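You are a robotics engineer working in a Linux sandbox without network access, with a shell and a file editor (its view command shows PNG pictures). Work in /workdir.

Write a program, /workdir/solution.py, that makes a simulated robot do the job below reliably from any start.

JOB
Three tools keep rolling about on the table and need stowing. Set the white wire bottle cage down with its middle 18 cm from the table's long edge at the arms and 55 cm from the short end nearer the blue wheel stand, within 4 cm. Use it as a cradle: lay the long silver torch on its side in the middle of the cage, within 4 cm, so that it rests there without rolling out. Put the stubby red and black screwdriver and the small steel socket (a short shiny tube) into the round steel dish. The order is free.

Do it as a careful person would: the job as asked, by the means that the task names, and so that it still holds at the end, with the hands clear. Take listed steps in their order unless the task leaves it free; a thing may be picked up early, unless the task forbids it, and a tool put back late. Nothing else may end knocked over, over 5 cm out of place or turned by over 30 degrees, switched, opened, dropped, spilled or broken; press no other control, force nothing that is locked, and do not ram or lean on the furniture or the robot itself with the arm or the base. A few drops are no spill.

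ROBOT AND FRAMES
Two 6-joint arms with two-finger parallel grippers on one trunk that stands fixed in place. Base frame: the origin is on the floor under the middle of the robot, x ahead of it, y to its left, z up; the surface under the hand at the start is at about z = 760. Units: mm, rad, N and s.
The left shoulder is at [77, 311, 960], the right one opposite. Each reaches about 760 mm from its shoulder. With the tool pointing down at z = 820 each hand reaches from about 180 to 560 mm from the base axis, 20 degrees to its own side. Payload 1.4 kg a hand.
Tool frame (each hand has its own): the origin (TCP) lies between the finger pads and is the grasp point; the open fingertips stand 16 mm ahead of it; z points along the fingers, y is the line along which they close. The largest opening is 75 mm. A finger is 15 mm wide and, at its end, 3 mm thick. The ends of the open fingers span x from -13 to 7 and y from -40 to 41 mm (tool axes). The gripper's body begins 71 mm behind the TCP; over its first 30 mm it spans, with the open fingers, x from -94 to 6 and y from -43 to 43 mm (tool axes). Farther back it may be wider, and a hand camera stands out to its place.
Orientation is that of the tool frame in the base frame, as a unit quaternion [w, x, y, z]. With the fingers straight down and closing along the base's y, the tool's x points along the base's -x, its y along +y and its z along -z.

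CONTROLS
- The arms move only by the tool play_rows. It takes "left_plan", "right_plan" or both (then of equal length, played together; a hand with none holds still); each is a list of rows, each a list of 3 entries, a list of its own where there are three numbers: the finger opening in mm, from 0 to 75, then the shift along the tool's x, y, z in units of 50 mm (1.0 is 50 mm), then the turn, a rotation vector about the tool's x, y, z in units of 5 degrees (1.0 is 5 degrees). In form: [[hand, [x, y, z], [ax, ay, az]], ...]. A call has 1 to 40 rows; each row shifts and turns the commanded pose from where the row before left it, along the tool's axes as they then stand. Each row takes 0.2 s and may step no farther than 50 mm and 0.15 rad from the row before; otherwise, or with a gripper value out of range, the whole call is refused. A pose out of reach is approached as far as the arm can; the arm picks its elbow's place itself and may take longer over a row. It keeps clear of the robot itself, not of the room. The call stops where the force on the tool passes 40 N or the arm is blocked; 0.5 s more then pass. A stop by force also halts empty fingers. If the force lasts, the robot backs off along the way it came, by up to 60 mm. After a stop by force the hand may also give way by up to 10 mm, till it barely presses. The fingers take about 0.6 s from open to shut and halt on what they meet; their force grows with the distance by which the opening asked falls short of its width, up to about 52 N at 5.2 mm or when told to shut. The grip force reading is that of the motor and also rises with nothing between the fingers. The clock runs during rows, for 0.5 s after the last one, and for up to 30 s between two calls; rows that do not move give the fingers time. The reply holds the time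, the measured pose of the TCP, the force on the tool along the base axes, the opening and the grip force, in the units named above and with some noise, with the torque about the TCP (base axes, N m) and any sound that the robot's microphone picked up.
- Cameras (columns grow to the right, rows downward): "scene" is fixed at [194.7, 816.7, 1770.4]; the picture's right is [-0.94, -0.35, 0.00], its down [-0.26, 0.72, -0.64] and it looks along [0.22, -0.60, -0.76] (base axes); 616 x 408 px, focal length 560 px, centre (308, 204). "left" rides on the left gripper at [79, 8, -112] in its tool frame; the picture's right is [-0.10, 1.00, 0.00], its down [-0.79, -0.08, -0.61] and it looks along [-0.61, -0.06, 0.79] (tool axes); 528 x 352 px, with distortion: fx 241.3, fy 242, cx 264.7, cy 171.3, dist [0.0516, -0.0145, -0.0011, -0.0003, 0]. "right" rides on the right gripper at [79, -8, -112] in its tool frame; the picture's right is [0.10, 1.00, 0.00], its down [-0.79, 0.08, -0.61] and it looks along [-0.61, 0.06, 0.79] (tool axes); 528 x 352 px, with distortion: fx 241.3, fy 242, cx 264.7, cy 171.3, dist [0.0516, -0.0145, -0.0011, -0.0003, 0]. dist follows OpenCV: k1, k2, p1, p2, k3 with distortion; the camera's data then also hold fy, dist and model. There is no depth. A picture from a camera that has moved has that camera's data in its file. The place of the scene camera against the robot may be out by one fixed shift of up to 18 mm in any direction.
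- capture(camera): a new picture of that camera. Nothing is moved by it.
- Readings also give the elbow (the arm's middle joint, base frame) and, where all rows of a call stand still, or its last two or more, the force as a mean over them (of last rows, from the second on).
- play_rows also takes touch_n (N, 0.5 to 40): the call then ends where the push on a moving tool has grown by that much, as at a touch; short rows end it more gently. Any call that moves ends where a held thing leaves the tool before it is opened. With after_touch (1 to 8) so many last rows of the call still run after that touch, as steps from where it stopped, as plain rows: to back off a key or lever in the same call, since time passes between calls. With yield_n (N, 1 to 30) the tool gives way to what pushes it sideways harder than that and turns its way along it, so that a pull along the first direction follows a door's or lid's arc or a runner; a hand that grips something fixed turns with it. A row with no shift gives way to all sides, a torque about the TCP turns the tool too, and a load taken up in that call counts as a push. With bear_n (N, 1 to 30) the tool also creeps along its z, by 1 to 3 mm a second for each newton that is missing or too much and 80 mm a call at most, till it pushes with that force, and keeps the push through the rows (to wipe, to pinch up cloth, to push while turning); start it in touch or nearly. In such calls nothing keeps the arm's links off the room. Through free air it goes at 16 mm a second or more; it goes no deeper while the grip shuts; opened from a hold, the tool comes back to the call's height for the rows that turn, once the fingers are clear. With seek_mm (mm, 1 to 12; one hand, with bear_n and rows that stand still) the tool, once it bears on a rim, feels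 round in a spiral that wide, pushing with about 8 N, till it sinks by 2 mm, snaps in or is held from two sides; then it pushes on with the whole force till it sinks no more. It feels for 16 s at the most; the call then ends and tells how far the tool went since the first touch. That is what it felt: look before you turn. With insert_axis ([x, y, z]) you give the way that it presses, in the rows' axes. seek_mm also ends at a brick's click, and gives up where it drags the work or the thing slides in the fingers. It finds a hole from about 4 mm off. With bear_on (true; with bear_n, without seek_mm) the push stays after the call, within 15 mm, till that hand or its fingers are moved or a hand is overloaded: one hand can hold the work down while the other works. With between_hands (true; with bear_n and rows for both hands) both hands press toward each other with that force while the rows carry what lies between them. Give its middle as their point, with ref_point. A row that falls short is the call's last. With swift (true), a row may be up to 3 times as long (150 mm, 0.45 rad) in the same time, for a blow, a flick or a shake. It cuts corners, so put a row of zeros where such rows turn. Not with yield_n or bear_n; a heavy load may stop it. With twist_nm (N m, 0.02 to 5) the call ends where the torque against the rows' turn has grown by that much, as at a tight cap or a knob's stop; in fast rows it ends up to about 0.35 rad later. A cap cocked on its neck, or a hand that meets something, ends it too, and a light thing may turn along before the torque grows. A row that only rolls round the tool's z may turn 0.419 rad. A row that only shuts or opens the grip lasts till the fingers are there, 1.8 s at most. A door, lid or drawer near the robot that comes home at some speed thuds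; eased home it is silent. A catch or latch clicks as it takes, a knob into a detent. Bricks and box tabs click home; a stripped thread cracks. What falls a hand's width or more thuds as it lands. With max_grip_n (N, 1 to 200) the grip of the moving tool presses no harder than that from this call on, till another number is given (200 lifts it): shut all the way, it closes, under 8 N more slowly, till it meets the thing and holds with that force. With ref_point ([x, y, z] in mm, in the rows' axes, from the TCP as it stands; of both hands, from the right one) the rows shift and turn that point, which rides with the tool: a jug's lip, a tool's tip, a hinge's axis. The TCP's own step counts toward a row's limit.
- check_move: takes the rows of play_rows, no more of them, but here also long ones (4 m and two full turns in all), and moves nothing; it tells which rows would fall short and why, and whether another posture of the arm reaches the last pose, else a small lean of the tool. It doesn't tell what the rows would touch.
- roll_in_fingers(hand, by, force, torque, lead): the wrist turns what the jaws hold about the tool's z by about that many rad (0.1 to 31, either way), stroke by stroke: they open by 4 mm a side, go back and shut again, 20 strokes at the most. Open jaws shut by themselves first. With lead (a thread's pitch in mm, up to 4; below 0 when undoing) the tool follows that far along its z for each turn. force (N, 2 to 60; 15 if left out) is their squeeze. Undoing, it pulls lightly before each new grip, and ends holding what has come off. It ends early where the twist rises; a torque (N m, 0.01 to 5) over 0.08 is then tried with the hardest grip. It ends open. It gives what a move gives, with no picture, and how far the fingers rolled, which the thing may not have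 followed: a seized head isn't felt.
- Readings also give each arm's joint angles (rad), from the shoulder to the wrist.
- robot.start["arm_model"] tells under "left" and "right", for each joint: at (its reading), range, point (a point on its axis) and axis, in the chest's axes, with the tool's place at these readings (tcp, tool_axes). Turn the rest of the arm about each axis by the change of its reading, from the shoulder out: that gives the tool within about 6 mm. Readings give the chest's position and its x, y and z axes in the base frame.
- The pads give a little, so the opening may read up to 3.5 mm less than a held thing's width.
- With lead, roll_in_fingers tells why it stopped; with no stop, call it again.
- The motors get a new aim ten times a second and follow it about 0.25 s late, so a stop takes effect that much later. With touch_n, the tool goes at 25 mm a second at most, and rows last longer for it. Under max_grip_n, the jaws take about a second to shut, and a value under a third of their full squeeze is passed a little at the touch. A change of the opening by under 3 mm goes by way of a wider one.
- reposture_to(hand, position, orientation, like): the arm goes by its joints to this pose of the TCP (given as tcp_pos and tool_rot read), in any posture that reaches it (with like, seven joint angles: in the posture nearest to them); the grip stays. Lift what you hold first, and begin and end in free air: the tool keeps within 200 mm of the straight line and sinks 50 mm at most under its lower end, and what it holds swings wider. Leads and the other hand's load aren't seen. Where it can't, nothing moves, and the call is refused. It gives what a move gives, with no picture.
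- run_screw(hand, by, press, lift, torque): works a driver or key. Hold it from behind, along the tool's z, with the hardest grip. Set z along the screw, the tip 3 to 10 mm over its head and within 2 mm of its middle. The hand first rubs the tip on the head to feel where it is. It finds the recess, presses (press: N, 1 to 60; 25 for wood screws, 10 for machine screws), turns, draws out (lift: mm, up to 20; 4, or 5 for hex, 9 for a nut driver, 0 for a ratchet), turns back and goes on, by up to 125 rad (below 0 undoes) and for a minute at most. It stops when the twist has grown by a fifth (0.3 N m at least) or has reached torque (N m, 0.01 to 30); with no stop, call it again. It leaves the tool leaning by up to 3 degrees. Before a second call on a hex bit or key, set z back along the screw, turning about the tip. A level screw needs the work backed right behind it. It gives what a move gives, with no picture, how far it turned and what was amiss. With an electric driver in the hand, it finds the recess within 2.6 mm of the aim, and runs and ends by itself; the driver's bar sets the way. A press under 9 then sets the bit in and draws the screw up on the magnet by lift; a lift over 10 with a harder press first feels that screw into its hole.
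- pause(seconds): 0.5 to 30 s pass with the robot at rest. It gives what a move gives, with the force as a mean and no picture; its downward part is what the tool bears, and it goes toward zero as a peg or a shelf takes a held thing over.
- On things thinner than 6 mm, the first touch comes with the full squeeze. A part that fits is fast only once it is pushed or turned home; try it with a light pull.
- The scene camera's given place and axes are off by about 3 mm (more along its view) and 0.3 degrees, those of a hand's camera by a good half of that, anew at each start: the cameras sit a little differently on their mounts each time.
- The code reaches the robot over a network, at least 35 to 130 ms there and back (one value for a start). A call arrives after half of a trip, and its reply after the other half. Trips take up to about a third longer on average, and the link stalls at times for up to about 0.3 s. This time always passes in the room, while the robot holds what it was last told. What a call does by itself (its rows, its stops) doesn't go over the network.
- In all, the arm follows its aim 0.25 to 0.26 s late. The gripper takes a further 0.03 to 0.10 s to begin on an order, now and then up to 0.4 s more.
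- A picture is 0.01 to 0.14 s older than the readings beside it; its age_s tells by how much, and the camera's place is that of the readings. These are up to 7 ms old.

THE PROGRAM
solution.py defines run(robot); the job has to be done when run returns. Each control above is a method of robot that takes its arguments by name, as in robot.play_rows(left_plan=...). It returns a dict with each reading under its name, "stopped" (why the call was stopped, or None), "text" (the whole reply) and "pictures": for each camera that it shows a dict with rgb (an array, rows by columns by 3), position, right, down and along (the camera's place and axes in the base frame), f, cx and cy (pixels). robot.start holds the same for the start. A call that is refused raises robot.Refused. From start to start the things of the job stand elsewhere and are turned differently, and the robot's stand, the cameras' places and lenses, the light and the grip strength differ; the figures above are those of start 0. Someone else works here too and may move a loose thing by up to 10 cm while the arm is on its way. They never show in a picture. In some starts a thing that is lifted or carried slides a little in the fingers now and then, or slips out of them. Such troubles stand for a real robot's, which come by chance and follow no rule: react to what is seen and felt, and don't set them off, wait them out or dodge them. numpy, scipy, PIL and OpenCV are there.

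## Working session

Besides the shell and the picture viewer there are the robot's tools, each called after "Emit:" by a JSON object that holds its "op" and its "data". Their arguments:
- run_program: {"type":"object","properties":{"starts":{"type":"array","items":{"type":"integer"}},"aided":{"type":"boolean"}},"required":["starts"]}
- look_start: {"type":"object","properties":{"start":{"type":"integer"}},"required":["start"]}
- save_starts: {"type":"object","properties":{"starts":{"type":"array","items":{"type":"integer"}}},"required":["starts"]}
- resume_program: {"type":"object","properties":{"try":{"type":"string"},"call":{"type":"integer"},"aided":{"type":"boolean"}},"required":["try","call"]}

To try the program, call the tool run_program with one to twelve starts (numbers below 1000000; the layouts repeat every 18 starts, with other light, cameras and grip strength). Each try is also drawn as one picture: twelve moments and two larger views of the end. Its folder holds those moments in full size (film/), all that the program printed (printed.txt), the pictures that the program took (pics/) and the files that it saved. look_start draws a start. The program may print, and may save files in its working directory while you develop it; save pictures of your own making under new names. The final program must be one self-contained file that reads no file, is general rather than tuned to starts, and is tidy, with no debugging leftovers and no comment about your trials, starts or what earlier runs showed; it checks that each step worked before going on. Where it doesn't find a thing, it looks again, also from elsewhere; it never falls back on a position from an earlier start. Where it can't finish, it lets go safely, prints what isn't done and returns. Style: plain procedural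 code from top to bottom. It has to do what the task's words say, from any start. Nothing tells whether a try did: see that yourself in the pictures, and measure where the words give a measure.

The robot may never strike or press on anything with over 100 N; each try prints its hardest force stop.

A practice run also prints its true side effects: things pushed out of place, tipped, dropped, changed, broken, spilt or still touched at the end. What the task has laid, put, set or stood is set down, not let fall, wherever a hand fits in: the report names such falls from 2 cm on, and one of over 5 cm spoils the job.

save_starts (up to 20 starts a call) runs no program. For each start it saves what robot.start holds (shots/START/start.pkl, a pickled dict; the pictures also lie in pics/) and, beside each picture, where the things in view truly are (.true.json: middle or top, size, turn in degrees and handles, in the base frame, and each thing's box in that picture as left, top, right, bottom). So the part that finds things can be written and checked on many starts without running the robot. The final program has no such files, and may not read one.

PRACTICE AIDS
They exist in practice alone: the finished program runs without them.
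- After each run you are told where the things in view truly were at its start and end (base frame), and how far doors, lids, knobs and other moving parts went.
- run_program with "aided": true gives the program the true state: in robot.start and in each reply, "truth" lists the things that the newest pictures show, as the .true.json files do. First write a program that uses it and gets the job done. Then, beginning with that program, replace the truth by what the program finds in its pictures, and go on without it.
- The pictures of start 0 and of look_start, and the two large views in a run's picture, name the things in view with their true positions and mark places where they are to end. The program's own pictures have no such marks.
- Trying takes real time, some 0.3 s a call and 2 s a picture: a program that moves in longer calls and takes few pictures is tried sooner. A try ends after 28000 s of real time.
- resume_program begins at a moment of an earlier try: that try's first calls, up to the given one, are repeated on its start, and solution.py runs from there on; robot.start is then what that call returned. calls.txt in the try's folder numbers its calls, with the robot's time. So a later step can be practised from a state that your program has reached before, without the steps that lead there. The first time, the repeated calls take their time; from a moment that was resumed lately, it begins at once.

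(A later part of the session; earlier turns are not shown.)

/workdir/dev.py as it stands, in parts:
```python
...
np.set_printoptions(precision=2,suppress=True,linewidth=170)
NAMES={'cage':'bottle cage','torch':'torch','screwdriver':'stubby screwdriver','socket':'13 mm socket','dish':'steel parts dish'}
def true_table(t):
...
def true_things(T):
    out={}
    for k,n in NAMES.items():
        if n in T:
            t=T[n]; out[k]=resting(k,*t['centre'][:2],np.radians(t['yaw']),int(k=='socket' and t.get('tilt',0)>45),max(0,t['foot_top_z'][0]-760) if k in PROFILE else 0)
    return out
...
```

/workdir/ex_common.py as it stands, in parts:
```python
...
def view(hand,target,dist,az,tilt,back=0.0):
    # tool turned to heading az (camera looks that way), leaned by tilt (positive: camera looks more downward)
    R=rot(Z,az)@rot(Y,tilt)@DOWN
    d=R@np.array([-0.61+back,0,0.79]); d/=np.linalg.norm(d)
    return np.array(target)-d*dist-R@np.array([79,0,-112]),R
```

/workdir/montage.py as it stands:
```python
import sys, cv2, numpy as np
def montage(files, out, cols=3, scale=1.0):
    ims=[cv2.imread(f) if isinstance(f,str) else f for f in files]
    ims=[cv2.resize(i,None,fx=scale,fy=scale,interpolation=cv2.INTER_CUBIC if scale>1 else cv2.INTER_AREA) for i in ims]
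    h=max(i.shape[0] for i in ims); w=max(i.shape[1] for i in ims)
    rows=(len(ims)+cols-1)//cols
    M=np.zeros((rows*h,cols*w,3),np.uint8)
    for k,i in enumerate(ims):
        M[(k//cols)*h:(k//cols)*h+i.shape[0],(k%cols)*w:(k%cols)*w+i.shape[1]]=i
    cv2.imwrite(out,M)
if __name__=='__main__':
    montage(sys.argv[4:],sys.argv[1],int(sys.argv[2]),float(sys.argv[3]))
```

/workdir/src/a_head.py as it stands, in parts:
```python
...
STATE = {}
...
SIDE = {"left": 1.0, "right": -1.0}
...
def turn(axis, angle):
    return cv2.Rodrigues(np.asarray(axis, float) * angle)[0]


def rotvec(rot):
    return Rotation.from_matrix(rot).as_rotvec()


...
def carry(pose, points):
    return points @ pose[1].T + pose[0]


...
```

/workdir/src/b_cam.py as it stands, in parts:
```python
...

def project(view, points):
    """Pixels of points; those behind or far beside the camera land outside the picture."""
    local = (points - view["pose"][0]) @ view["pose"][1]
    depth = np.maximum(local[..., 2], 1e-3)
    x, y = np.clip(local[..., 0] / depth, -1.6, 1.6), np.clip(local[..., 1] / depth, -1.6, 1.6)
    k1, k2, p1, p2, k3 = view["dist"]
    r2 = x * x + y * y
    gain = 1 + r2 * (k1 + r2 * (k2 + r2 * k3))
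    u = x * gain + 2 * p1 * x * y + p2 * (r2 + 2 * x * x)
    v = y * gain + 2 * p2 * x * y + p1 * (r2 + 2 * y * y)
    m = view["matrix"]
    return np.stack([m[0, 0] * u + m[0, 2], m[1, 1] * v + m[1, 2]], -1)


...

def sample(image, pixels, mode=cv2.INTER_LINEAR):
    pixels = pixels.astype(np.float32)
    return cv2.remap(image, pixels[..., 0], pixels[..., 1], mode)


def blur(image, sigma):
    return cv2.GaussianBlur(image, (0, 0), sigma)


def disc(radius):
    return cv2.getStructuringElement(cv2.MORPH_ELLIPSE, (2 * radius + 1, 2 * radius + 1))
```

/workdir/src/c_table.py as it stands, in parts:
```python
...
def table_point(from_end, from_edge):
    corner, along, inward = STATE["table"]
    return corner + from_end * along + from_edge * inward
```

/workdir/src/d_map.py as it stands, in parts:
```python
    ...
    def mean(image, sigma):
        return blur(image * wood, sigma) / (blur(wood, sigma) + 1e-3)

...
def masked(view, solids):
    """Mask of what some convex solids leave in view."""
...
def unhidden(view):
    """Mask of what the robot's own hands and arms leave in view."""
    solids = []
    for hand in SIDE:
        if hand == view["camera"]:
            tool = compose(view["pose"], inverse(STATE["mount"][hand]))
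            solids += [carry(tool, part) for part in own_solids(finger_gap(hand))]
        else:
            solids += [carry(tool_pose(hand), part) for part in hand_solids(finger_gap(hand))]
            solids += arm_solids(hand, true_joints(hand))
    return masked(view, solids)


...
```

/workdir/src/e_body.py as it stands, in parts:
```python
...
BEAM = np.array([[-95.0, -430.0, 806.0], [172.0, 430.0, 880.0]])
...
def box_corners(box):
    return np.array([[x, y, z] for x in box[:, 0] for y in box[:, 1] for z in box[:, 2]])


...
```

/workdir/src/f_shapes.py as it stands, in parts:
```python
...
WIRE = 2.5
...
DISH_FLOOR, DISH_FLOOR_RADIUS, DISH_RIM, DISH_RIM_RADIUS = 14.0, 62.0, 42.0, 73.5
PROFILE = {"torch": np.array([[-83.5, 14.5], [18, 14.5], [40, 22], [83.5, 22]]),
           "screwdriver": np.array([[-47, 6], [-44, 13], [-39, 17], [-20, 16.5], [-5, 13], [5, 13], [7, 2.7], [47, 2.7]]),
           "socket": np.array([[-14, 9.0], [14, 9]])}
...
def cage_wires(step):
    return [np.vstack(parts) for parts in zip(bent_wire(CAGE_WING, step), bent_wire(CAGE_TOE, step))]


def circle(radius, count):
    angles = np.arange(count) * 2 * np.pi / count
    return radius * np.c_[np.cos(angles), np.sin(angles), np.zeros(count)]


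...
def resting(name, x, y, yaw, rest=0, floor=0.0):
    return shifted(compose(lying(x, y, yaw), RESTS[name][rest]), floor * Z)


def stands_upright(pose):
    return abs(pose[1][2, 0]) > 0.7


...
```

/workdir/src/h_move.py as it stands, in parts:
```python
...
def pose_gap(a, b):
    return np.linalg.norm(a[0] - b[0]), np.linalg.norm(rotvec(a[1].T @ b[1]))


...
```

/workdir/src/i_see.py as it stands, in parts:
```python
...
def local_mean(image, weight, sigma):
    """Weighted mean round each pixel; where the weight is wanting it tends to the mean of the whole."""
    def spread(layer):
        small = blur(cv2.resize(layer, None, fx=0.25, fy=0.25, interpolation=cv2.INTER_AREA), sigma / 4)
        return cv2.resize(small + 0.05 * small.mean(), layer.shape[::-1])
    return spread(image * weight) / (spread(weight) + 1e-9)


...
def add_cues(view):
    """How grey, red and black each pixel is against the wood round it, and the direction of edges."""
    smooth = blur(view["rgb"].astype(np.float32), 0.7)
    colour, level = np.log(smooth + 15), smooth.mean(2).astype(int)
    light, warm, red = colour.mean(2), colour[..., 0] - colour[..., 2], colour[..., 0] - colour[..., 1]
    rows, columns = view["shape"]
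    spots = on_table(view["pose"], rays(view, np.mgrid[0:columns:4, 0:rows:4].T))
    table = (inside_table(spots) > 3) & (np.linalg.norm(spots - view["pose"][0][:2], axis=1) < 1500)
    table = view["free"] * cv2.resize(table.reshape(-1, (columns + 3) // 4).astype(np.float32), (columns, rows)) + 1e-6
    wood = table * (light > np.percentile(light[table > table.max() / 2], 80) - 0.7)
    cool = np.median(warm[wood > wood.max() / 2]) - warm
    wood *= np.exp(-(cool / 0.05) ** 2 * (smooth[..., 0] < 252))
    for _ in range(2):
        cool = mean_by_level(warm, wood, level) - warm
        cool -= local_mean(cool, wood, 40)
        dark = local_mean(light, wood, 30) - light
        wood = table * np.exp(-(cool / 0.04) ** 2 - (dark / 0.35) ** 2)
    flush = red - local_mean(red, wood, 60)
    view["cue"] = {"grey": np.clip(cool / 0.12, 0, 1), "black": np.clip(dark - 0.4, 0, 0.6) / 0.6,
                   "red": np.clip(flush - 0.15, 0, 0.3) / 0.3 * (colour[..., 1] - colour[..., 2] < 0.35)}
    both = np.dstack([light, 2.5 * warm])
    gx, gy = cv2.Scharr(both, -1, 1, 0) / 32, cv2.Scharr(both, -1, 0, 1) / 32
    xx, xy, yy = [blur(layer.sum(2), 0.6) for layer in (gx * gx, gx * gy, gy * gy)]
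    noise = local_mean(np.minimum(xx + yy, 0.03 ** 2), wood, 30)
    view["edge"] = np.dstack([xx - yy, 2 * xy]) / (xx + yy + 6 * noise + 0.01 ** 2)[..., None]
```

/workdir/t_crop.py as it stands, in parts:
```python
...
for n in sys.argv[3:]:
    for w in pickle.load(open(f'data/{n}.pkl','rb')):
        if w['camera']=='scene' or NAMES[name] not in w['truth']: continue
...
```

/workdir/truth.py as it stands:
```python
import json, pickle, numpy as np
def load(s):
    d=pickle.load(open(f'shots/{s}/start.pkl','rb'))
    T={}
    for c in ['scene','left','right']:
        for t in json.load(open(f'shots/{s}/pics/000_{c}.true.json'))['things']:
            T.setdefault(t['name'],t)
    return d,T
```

View /workdir/v/a.png

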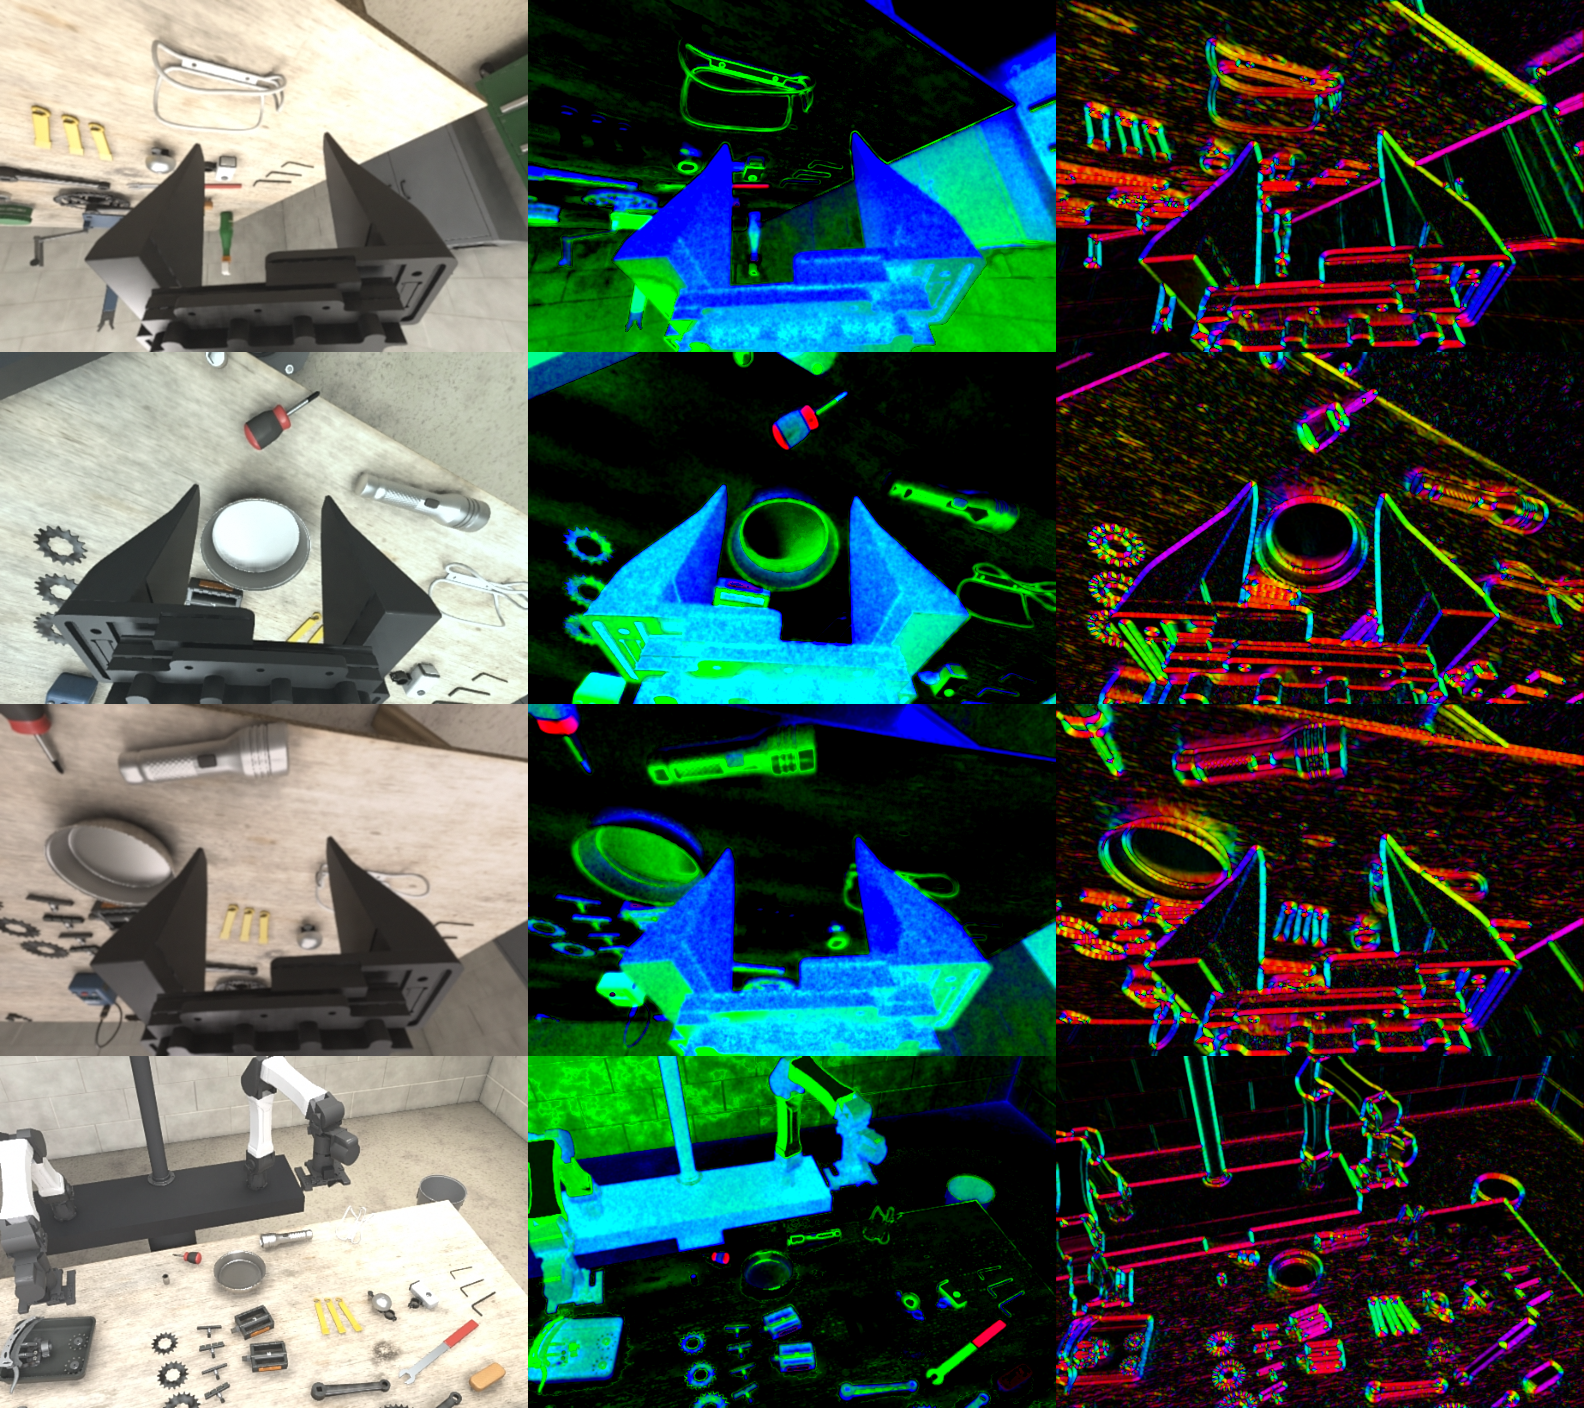

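View /workdir/v/b.png

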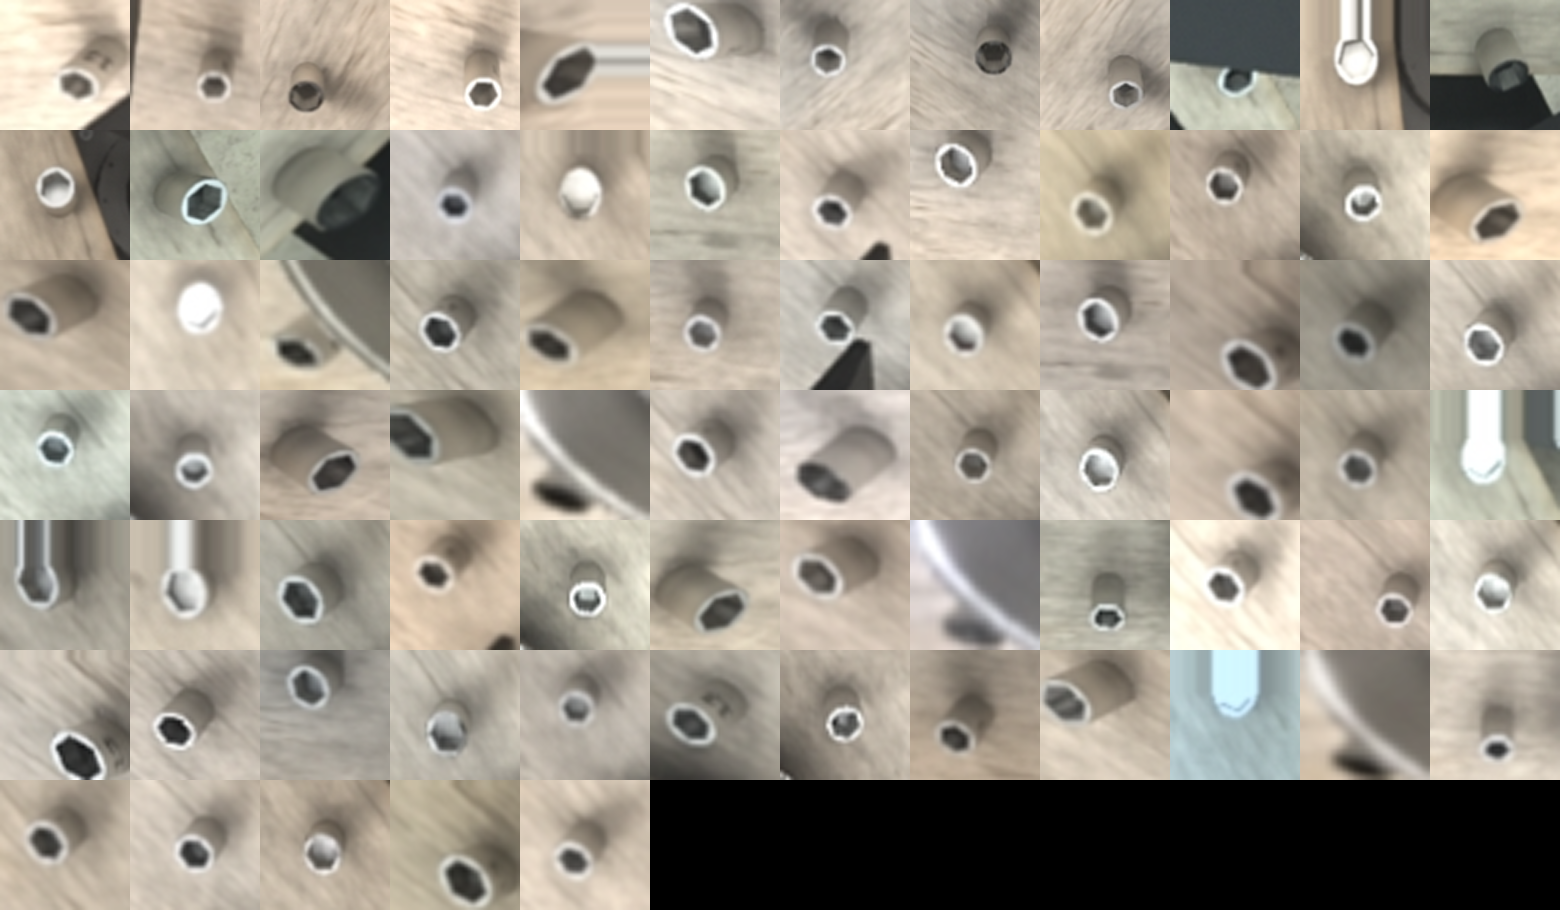

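```bash
cd /workdir; export OMP_NUM_THREADS=1
python - <<'EOF'
import re
s=open('src/i_see.py').read()
a=s.index('    flush = red - local_mean')
s=s[:a]+'''    grey = np.maximum(cool / 0.12, (-dark - 0.06) / 0.1 * (smooth.min(2) > 240))
    black = (dark - 0.4) / 0.6
    red = (red - local_mean(red, wood, 60) - 0.15) / 0.3 * (colour[..., 1] - colour[..., 2] < 0.35)
    both = np.dstack([light, 2.5 * warm])
    gx, gy = cv2.Scharr(both, -1, 1, 0) / 32, cv2.Scharr(both, -1, 0, 1) / 32
    xx, xy, yy = [blur(layer.sum(2), 0.6) for layer in (gx * gx, gx * gy, gy * gy)]
    strength = xx + yy + 6 * local_mean(np.minimum(xx + yy, 0.03 ** 2), wood, 30) + 0.01 ** 2
    view["edge"] = np.dstack([xx - yy, 2 * xy]) / strength[..., None]
    view["paint"] = np.dstack([grey, black, red]).clip(0, 1).astype(np.float32)


# ---------------------------------------------------------------- how the things look
#
# A look is a table of probes. Each has a point, a direction, an offset across that direction as the
# camera sees it, two normals of which one must face the camera, and weights for an edge running in
# that direction and for grey, black and red.

EDGE, GREY, BLACK, RED = np.eye(4)


def probes(points, directions, weights, offset=0.0, normals=(0 * Z, 0 * Z)):
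    count = len(points)
    columns = [points, directions, np.reshape(offset, (-1, 1)), *normals, np.array(weights) / count]
    return np.hstack([np.broadcast_to(column, (count, np.shape(column)[-1])) for column in columns])


def band(name, start, end, weights, across, beyond=0.0):
    """Probes on both sides of a stretch of a round thing, at a share of its radius."""
    along = np.linspace(start, end, int((end - start) / 7) + 2)
    radius = np.interp(along, *PROFILE[name].T) * across + beyond
    return probes(np.outer(np.tile(along, 2), X), X, weights, np.r_[radius, -radius])


def ring(along, radius, weight, face=0.0, count=16):
    """Probes on an edge round a round thing; face tells which way an end there looks."""
    out = np.roll(circle(1.0, count), 1, axis=1)
    return probes(along * X + radius * out, np.cross(X, out), weight * EDGE, 0.0, (out, face * X - 1e-3 * out))


def cage_look():
    points, directions = cage_wires(7.0)
    weight = np.interp(points[:, 2], [6, 20], [0.5, 1.2])[:, None]
    return [probes(points, directions, weight * weights, offset) for weights, offset in (
        (GREY, 0.0), (0.5 * EDGE, WIRE), (0.5 * EDGE, -WIRE), (-0.4 * GREY, 7.0), (-0.4 * GREY, -7.0))]


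def dish_look():
    out = circle(1.0, 48)
    inner_wall = (DISH_RIM_RADIUS - DISH_FLOOR_RADIUS) * Z - (DISH_RIM - DISH_FLOOR) * out
    return [probes(DISH_RIM_RADIUS * out + DISH_RIM * Z, np.cross(Z, out), EDGE),
            probes(DISH_FLOOR_RADIUS * out + DISH_FLOOR * Z, np.cross(Z, out), 0.6 * EDGE, 0.0, (inner_wall,) * 2)]


def torch_look():
    return [band("torch", -80, 15, 0.6 * EDGE, 1.0), band("torch", 22, 80, 0.5 * EDGE, 1.0),
            band("torch", -78, 78, 0.5 * GREY, 0.3), band("torch", 42, 78, 0.2 * GREY, 0.7),
            band("torch", -78, 78, -0.5 * GREY - 0.2 * BLACK, 1.0, 6.0), band("torch", -78, 78, -0.5 * BLACK - RED, 0.2),
            ring(-83.5, 14.0, 0.3, -1), ring(83.5, 22.0, 0.4, 1)]


def screwdriver_look():
    return [band("screwdriver", -38, 3, 0.4 * EDGE, 1.0), band("screwdriver", 12, 44, 0.4 * EDGE, 1.0),
            band("screwdriver", -44, -41, 0.4 * RED, 0.5), band("screwdriver", -2, 4, 0.4 * RED, 0.5),
            band("screwdriver", -32, -14, 0.4 * BLACK - 0.6 * RED, 0.5),
            band("screwdriver", -44, 4, -0.6 * RED, 1.0, 5.0), ring(-39, 17, 0.2), ring(-5, 13, 0.2)]


def socket_look():
    return [ring(14, 9.0, 0.6, 1, 20), ring(14, 6.8, 0.6, 1, 20), band("socket", -11, 11, 0.3 * EDGE, 1.0),
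            ring(-14, 9.0, 0.2, -1), band("socket", 13, 14, 0.2 * (GREY + BLACK), 0.5)]


LOOKS = {name: np.vstack(parts).astype(np.float32) for name, parts in (
    ("dish", dish_look()), ("screwdriver", screwdriver_look()), ("torch", torch_look()),
    ("cage", cage_look()), ("socket", socket_look()))}


def fit(view, look, places, turns):
    """For many poses, how well a look fits the picture (about 1 at best), and what share of it is in view."""
    eye = np.einsum("nj,njk->nk", view["pose"][0] - places, turns).astype(np.float32)
    to_camera = (turns.transpose(0, 2, 1) @ view["pose"][1]).astype(np.float32)
    sight = look[:, 0:3] - eye[:, None]
    across = np.cross(look[:, 3:6], sight)
    across /= np.sqrt(np.einsum("nmk,nmk->nm", across, across))[..., None] + 1e-6
    pixels = pixels_of(view, (sight + look[:, 6:7] * across) @ to_camera)
    nx, ny = np.moveaxis(across @ to_camera[..., :2], -1, 0)
    cosine, sine = np.moveaxis(sample(view["edge"], pixels), -1, 0)
    edge = (cosine * (nx * nx - ny * ny) + 2 * sine * nx * ny) / (nx * nx + ny * ny + 1e-6)
    value = edge * look[:, 13] + np.einsum("nmk,mk->nm", sample(view["paint"], pixels), look[:, 14:])
    facing = np.minimum(*[np.einsum("nmk,mk->nm", sight, look[:, k:k + 3]) for k in (7, 10)]) <= 0
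    seen, weight = sample(view["free"], pixels) * facing, look[:, 13:].clip(0).sum(1)
    share = seen @ weight / (facing @ weight)
    return (value * seen).sum(1) / (facing @ weight) / (0.75 * share + 0.25), share


def moved(pose, moves):
    """Poses shifted and turned about their own origin by rows of six numbers."""
    return pose[0] + moves[:, :3], Rotation.from_rotvec(moves[:, 3:]).as_matrix() @ pose[1]


def refine(view, name, pose, freedom, stiffness=0.0):
    """The best fitting pose nearby, as (fit, share in view, pose). The rows of freedom are the usual
    sizes of the ways in which the pose may differ; stiffness is the price of using them."""
    chance, size = np.random.default_rng(0), len(freedom)
    middle, spread = np.zeros(size), np.eye(size)
    for _ in range(3 + 2 * size):
        tried = middle + np.vstack([np.zeros(size), chance.normal(size=(25 * size, size))]) @ spread
        fits, shares = fit(view, LOOKS[name], *moved(pose, tried @ freedom))
        best = np.argsort(stiffness * (tried ** 2).sum(1) - fits)[:4 * size]
        middle = tried[best[0]]
        spread = np.linalg.cholesky(0.7 * np.cov(tried[best].T) + 0.12 * spread.T @ spread).T
    places, turns = moved(pose, middle[None] @ freedom)
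    return fits[best[0]], shares[best[0]], (places[0], turns[0])


def is_round(name, pose):
    return name == "dish" or name == "socket" and stands_upright(pose)


def sliding(name, pose, size):
    """The freedom of a thing that lies on something level."""
    return np.diag([size, size, 0, 0, 0, size / 50])[[0, 1] if is_round(name, pose) else [0, 1, 5]]


def search(view, name, spots, rest=0, floor=0.0):
    """The best fit of a thing at rest near any of these spots, as from refine."""
    rough = {**view, **{key: blur(view[key], 1.2 if view["camera"] == "scene" else 2.2) for key in ("edge", "paint")}}
    home = resting(name, 0, 0, 0, rest, floor)
    places = np.c_[spots, np.full(len(spots), home[0][2])]
    places = places[sample(cv2.dilate(view["free"], disc(10)), project(view, places)[None])[0] > 0.5] if len(places) else places
    if len(places) == 0:
        return 0.0, 0.0, home
    look = LOOKS[name][::len(LOOKS[name]) // 90 * 2 + 1]
    turns = [turn(Z, yaw) @ home[1] for yaw in np.radians([0] if is_round(name, home) else np.arange(0, 360, 12))]
    fits = np.array([fit(rough, look, places, np.broadcast_to(rot, (len(places), 3, 3)))[0] for rot in turns])
    found = []
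    for _ in range(5):
        k, at = np.unravel_index(fits.argmax(), fits.shape)
        found.append(refine(view, name, (places[at], turns[k]), sliding(name, home, 3.0)))
        alike = np.array([pose_gap((0, rot), (0, turns[k]))[1] < 0.5 for rot in turns])
        fits[np.ix_(alike, np.linalg.norm(places - places[at], axis=1) < 14)] = -1
    return max(found, key=lambda result: result[0])
'''
open('src/i_see.py','w').write(s)
s=open('src/b_cam.py').read()
s=s.replace('''def project(view, points):
    """Pixels of points; those behind or far beside the camera land outside the picture."""
    local = (points - view["pose"][0]) @ view["pose"][1]
''','''def project(view, points):
    return pixels_of(view, (points - view["pose"][0]) @ view["pose"][1])


def pixels_of(view, local):
    """Pixels of points in the camera's axes; those behind or far beside it land outside the picture."""
''').replace('k1, k2, p1, p2, k3 = view["dist"]','k1, k2, p1, p2, k3 = view["dist"].tolist()').replace('''    m = view["matrix"]
    return np.stack([m[0, 0] * u + m[0, 2], m[1, 1] * v + m[1, 2]], -1)''','''    (fx, _, cx), (_, fy, cy), _ = view["matrix"].tolist()
    return np.stack([fx * u + cx, fy * v + cy], -1)''')
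s=s.replace('''    pixels = pixels.astype(np.float32)
    return cv2.remap(image, pixels[..., 0], pixels[..., 1], mode)''','''    return cv2.remap(image, pixels.astype(np.float32), None, cv2.INTER_LINEAR)''').replace('def sample(image, pixels, mode=cv2.INTER_LINEAR)','def sample(image, pixels)')
open('src/b_cam.py','w').write(s)
s=open('src/d_map.py').read()
s=s.replace('''    solids = []
    for hand in SIDE:
        if hand == view["camera"]:''','''    solids = [box_corners(BEAM * [1, 0.1, 1]) + y * Y for y in np.arange(-387, 388, 86)]
    for hand in SIDE:
        if hand == view["camera"]:''')
open('src/d_map.py','w').write(s)
EOF
cat > t_det.py <<'EOF'
"""t_det.py names data...: global search on every view vs truth"""
from dev import *
STEP={'cage':7,'torch':8,'screwdriver':7,'dish':5,'socket':3.5}
def draw(w,name,pose,im,col,k=1):
    L=LOOKS[name]; L=L[L[:,13]>0]; P=carry(pose,L[:,:3]); T=L[:,3:6]@pose[1].T; s=P-w['pose'][0]; a=np.cross(T,s); a/=np.linalg.norm(a,axis=1)[:,None]
    f=np.minimum((s*(L[:,7:10]@pose[1].T)).sum(1),(s*(L[:,10:13]@pose[1].T)).sum(1))<=0
    for p in (project(w,P+L[:,6:7]*a)[f]+0.5)*k-0.5: cv2.circle(im,(int(p[0]*16),int(p[1]*16)),12,col,-1,cv2.LINE_AA,4)
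def crop(w,name,pose,text,size=200):
    k=3; im=cv2.resize(w['rgb'][:,:,::-1],None,fx=k,fy=k,interpolation=cv2.INTER_CUBIC); draw(w,name,pose,im,(255,0,255),k)
    c=pose[0]+(25*Z if name in('cage','dish') else 0); p=project(w,c)*k; r={'socket':30,'screwdriver':70}.get(name,110)*k*w['matrix'][0,0]/((c-w['pose'][0])@w['pose'][1][:,2])
    r=min(abs(r),900); im=cv2.resize(cv2.getRectSubPix(im,(int(2*r),int(2*r)),tuple(p)),(size,size),interpolation=cv2.INTER_AREA); cv2.putText(im,text,(2,12),0,0.42,(0,0,255),1); return im
def views(names):
    for n in names:
        for i,w in enumerate(pickle.load(open(f'data/{n}.pkl','rb'))):
            STATE['table']=w['table']; w['free']=w['free']*masked(w,[box_corners(BEAM*[1,0.1,1])+y*Y for y in np.arange(-387,388,86)]); w['clear']=w['clear'].astype(np.float32); add_cues(w); w['id']=f'{n}:{i}'; yield w
if __name__=='__main__':
    R=[]
    for w in views(sys.argv[3:]):
        T=true_things(w['truth'])
        for name in sys.argv[1].split(','):
            if w['load'] and w['load']['name']==name: continue
            st=STEP[name]; g=np.mgrid[150:1150:st,0:330:st].reshape(2,-1).T; spots=table_point(g[:,:1],g[:,1:]); t=time.time()
            f,sh,pose=search(w,name,spots); t=time.time()-t
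            err=np.full(3,999.); tf=(0,0)
            if name in T:
                err=np.r_[(pose[0]-T[name][0])[:2],0 if is_round(name,pose) else np.degrees(rotvec(pose[1]@T[name][1].T)[2])]
                tf=search(w,name,T[name][0][:2]+np.mgrid[-21:22:3,-21:22:3].reshape(2,-1).T)[:2]
            R.append(dict(id=w['id'],cam=w['camera'],name=name,f=f,sh=sh,err=err,t=t,tf=tf,im=crop(w,name,pose,'%s %.2f %.2f'%(w['id'][-9:],f,sh))))
    pickle.dump(R,open(sys.argv[2],'wb'))
EOF
cat > t_sum.py <<'EOF'
from dev import *
R=sum([pickle.load(open(f,'rb')) for f in sys.argv[1:]],[])
for r in R: r['ok']=np.hypot(*r['err'][:2])<28 and abs(r['err'][2])<15
for name in NAMES:
  for sc in (0,1):
    A=[r for r in R if r['name']==name and (r['cam']=='scene')==sc]
    if not A: continue
    good=np.sort([r['f'] for r in A if r['ok'] and r['sh']>0.6]); bad=sorted([r for r in A if not r['ok']],key=lambda r:-r['f'])
    miss=[r['id'] for r in A if not r['ok'] and r['tf'][1]>0.7]
    print(name,'scene' if sc else 'hand',len(good),'good',np.percentile(good,[0,5,25,50,90]) if len(good) else '','bad',np.array([r['f'] for r in bad[:6]]),'missed',len(miss),miss[:5],'t %.2f'%np.mean([r['t'] for r in A]))
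  A=[r for r in R if r['name']==name]
  if A:
    g=sorted([r for r in A if r['ok'] and r['sh']>0.6 and r['cam']!='scene'],key=lambda r:r['f']); b=sorted([r for r in A if not r['ok']],key=lambda r:-r['f'])
    montage([r['im'] for r in g[:8]+g[-8:]+b[:8]],f'v/det_{name}.png',8)
EOF
time python t_det.py cage,torch,screwdriver,dish,socket /tmp/r1.pkl 012_start3 012_start6 & python t_det.py cage,torch,screwdriver,dish,socket /tmp/r2.pkl 012_start41 0 1 2 4 5; wait; python t_sum.py /tmp/r1.pkl /tmp/r2.pkl
```

```text
cage hand 10 good [0.19 0.27 0.4  0.49 0.67] bad [0.31 0.28 0.28 0.28 0.27 0.27] missed 2 ['012_start41:3', '012_start41:6'] t 0.46
cage scene 6 good [0.38 0.39 0.43 0.44 0.47] bad [0.21 0.19 0.18 0.16 0.15] missed 5 ['012_start3:0', '012_start3:15', '012_start41:0', '012_start41:15', '1:0'] t 0.87
torch hand 22 good [0.33 0.4  0.47 0.51 0.58] bad [0.53 0.48 0.48 0.43 0.43 0.42] missed 5 ['012_start3:3', '012_start3:10', '012_start3:13', '012_start41:6', '012_start41:14'] t 0.31
torch scene 10 good [0.47 0.47 0.49 0.55 0.63] bad [0.3] missed 0 [] t 0.65
screwdriver hand 25 good [0.53 0.56 0.63 0.7  0.78] bad [0.48 0.44 0.43 0.41 0.4  0.4 ] missed 0 [] t 0.23
screwdriver scene 8 good [0.43 0.47 0.56 0.59 0.72] bad [0.64 0.63 0.37] missed 2 ['012_start41:0', '012_start41:15'] t 0.52
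socket hand 18 good [0.5  0.53 0.58 0.64 0.68] bad [0.54 0.53 0.51 0.5  0.5  0.5 ] missed 3 ['012_start6:10', '012_start41:7', '5:2'] t 0.09
socket scene 8 good [0.41 0.47 0.57 0.59 0.69] bad [0.5  0.49 0.36] missed 3 ['012_start41:0', '2:0', '5:0'] t 0.25
dish hand 22 good [0.63 0.64 0.71 0.76 0.83] bad [0.51 0.34 0.33 0.32 0.31 0.31] missed 0 [] t 0.04
dish scene 6 good [0.64 0.64 0.65 0.68 0.73] bad [0.79 0.79 0.73 0.61 0.61] missed 0 [] t 0.06
real	0m52.030s
user	0m50.927s
sys	0m0.532s
```

```bash
cd /workdir; python montage.py v/a.png 1 1.0 v/det_cage.png v/det_torch.png; python montage.py v/b.png 1 1.0 v/det_screwdriver.png v/det_socket.png v/det_dish.png
```

```text
(no output)
```

View /workdir/v/a.png

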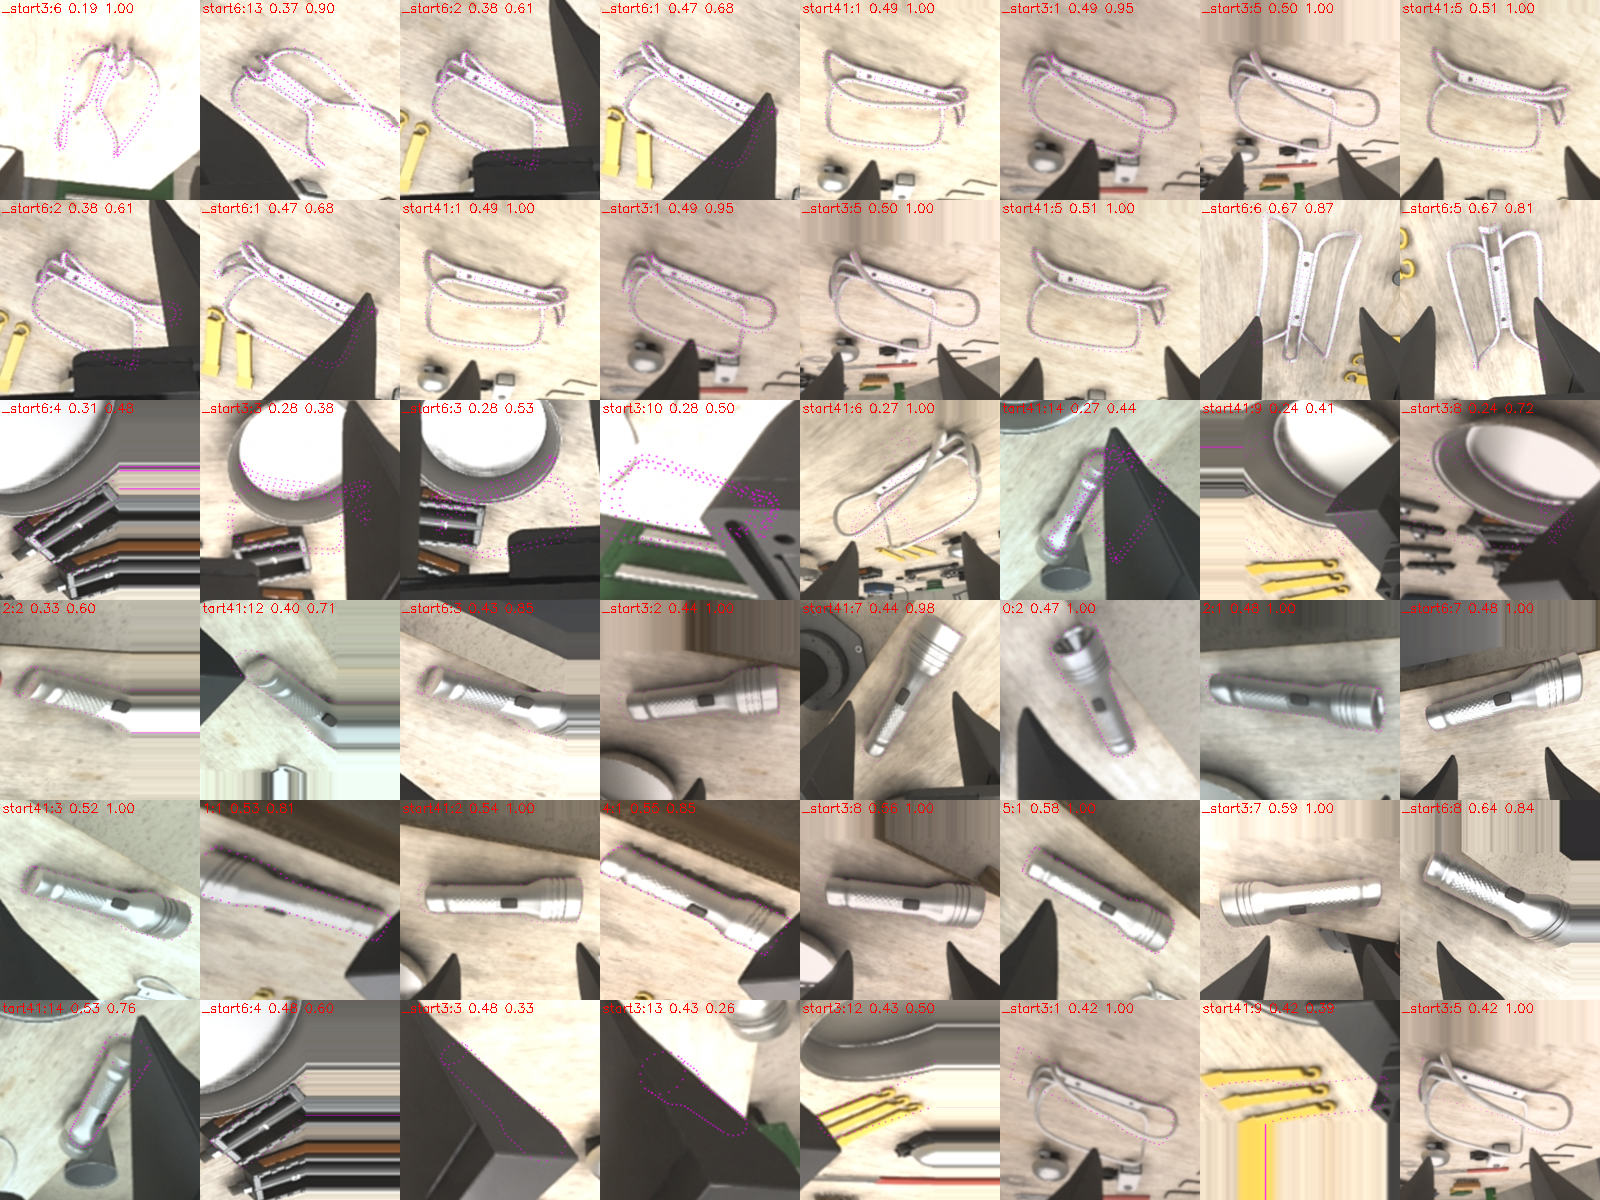

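View /workdir/v/b.png

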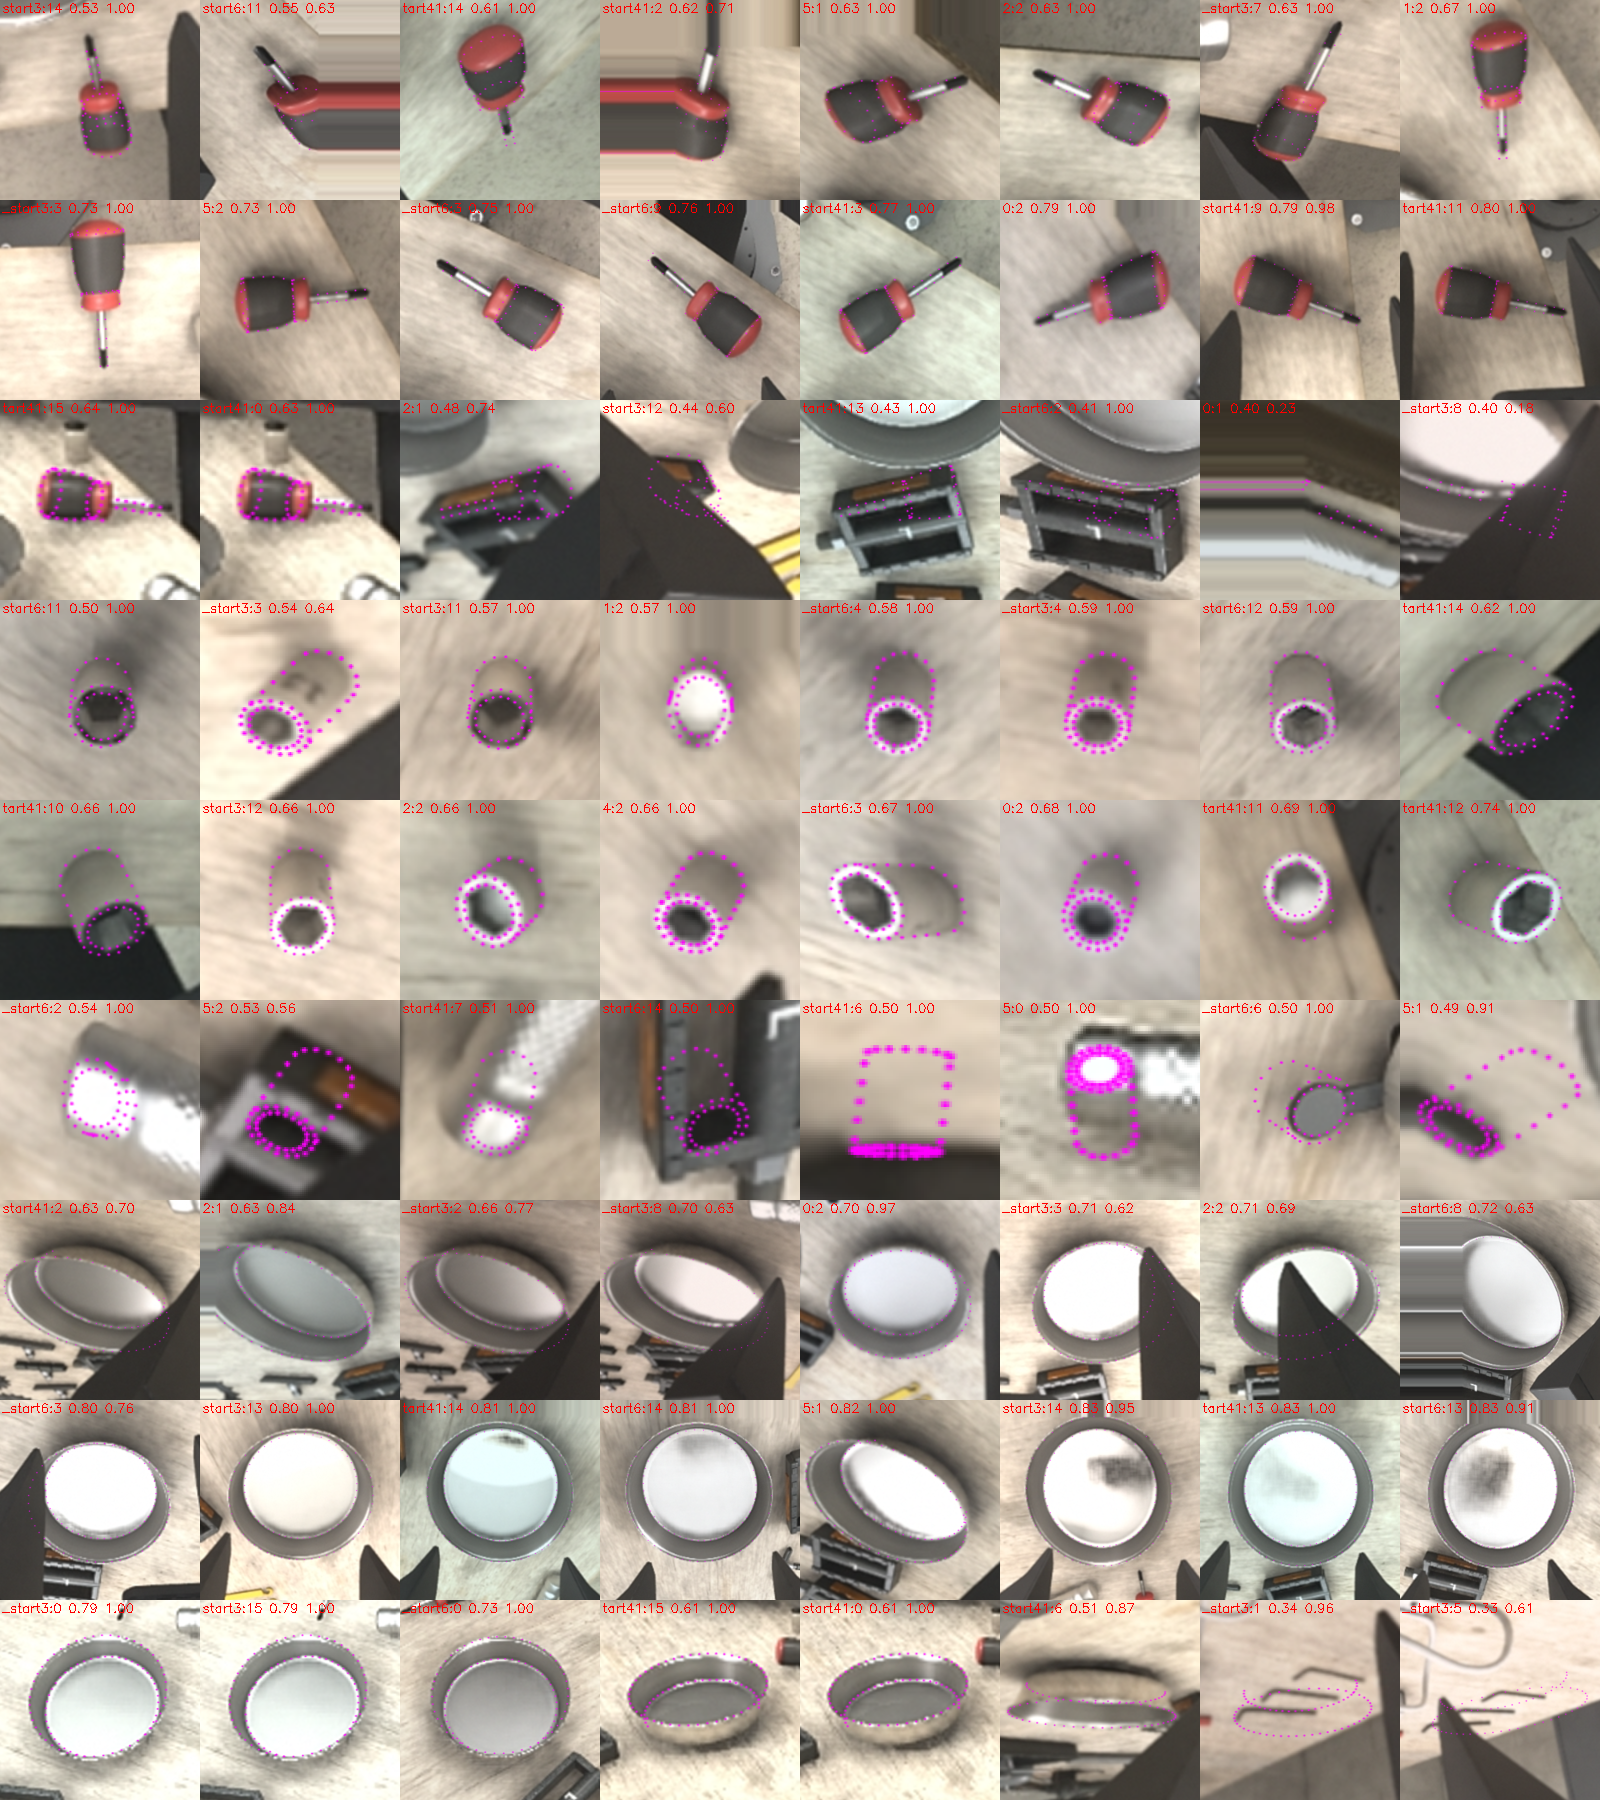

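```bash
cd /workdir; export OMP_NUM_THREADS=1
cat > /tmp/q.py <<'EOF'
import sys; sys.path.insert(0,'/workdir')
from dev import *
R=sum([pickle.load(open(f,'rb')) for f in ('/tmp/r1.pkl','/tmp/r2.pkl')],[])
ids=[]
for r in R:
    if r['id'] not in ids: ids.append(r['id'])
for i in ids:
    if not i.startswith('012'): continue
    A=[r for r in R if r['id']==i and r['sh']>0.6 and (np.hypot(*r['err'][:2])<45 and abs(r['err'][2])<15)]
    print(i[4:],A[0]['cam'][0] if A else '',' '.join('%s(%.0f,%.0f,%.0f)'%(r['name'][:3],*r['err']) for r in A))
ims=[]
for n,k in (('012_start3',3),('012_start41',3),('011_start18',7)):
    w=pickle.load(open(f'data/{n}.pkl','rb'))[k]; im=w['rgb'][:,:,::-1].copy(); cs,_=cv2.findContours(w['free'],cv2.RETR_LIST,1); cv2.drawContours(im,cs,-1,(0,0,255),1); ims.append(im)
montage(ims,'v/a.png',3)
EOF
python /tmp/q.py
```

```text
start3:0 s tor(7,7,-0) scr(-0,12,2) soc(7,6,0)
start3:1 l cag(2,8,0)
start3:2 l tor(0,3,0) dis(1,9,0)
start3:3 r scr(5,7,0) dis(6,10,0) soc(11,7,0)
start3:4 r scr(4,6,-6) soc(9,8,0)
start3:5 l cag(1,11,1)
start3:6 r cag(4,8,2)
start3:7 r tor(10,14,1) scr(8,13,4)
start3:8 l tor(5,7,1) dis(9,13,0)
start3:9 l tor(9,15,1) scr(8,9,-0)
start3:10 r scr(6,10,-2)
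start3:11 r soc(13,9,0)
start3:12 r soc(12,10,0)
start3:13 r dis(10,12,0)
start3:14 r scr(6,12,1) dis(10,12,0) soc(13,10,0)
start3:15 s tor(12,9,-3) scr(3,15,3) soc(12,10,0)
start6:0 s cag(-11,1,-0) tor(-14,1,-0) scr(-13,1,5) soc(-15,-4,0)
start6:1 l cag(-10,0,-0)
start6:2 l cag(-13,1,2) tor(-12,4,0) dis(-13,-1,0)
start6:3 l tor(-11,-3,1) scr(-12,4,-0) dis(-13,1,0) soc(-13,1,0)
start6:4 l dis(-12,1,0) soc(-13,2,0)
start6:5 l cag(-12,1,0)
start6:6 l cag(-12,2,0) tor(-12,7,-0)
start6:7 l tor(-12,5,1) scr(-15,-1,-4)
start6:8 l tor(-12,6,1) dis(-12,2,0)
start6:9 l tor(-11,0,1) scr(-12,2,1)
start6:10 l tor(-12,7,1) scr(-14,6,-3)
start6:11 l scr(-11,6,1) soc(-12,2,0)
start6:12 r soc(-14,2,0)
start6:13 l cag(-12,1,-0) dis(-14,1,0)
start6:14 l scr(-10,1,2) dis(-13,1,0)
start6:15 s cag(-11,1,-0) tor(-12,1,0) scr(-11,3,6) dis(-15,2,0) soc(-14,2,0)
start41:0 s tor(1,-7,-2)
start41:1 l cag(2,-10,0)
start41:2 l tor(0,-9,-1) scr(4,-5,-3) dis(-1,-4,0)
start41:3 r tor(-0,-9,-0) scr(1,-5,-1) dis(0,-4,0)
start41:4  
start41:5 l cag(2,-8,0)
start41:6  
start41:7 l tor(-1,-7,2)
start41:8 l tor(5,-2,-1)
start41:9 l scr(1,-6,1) soc(1,-2,0)
start41:10 r scr(2,-3,-3) soc(1,-3,0)
start41:11 l scr(1,-6,-1) soc(2,-3,0)
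start41:12 r tor(-8,-19,0) scr(-2,-3,2) soc(1,-3,0)
start41:13 r dis(-1,-4,0)
start41:14 r scr(2,1,-3) dis(0,-5,0) soc(1,-3,0)
start41:15 s tor(2,-4,-2) soc(-2,-3,0)
```

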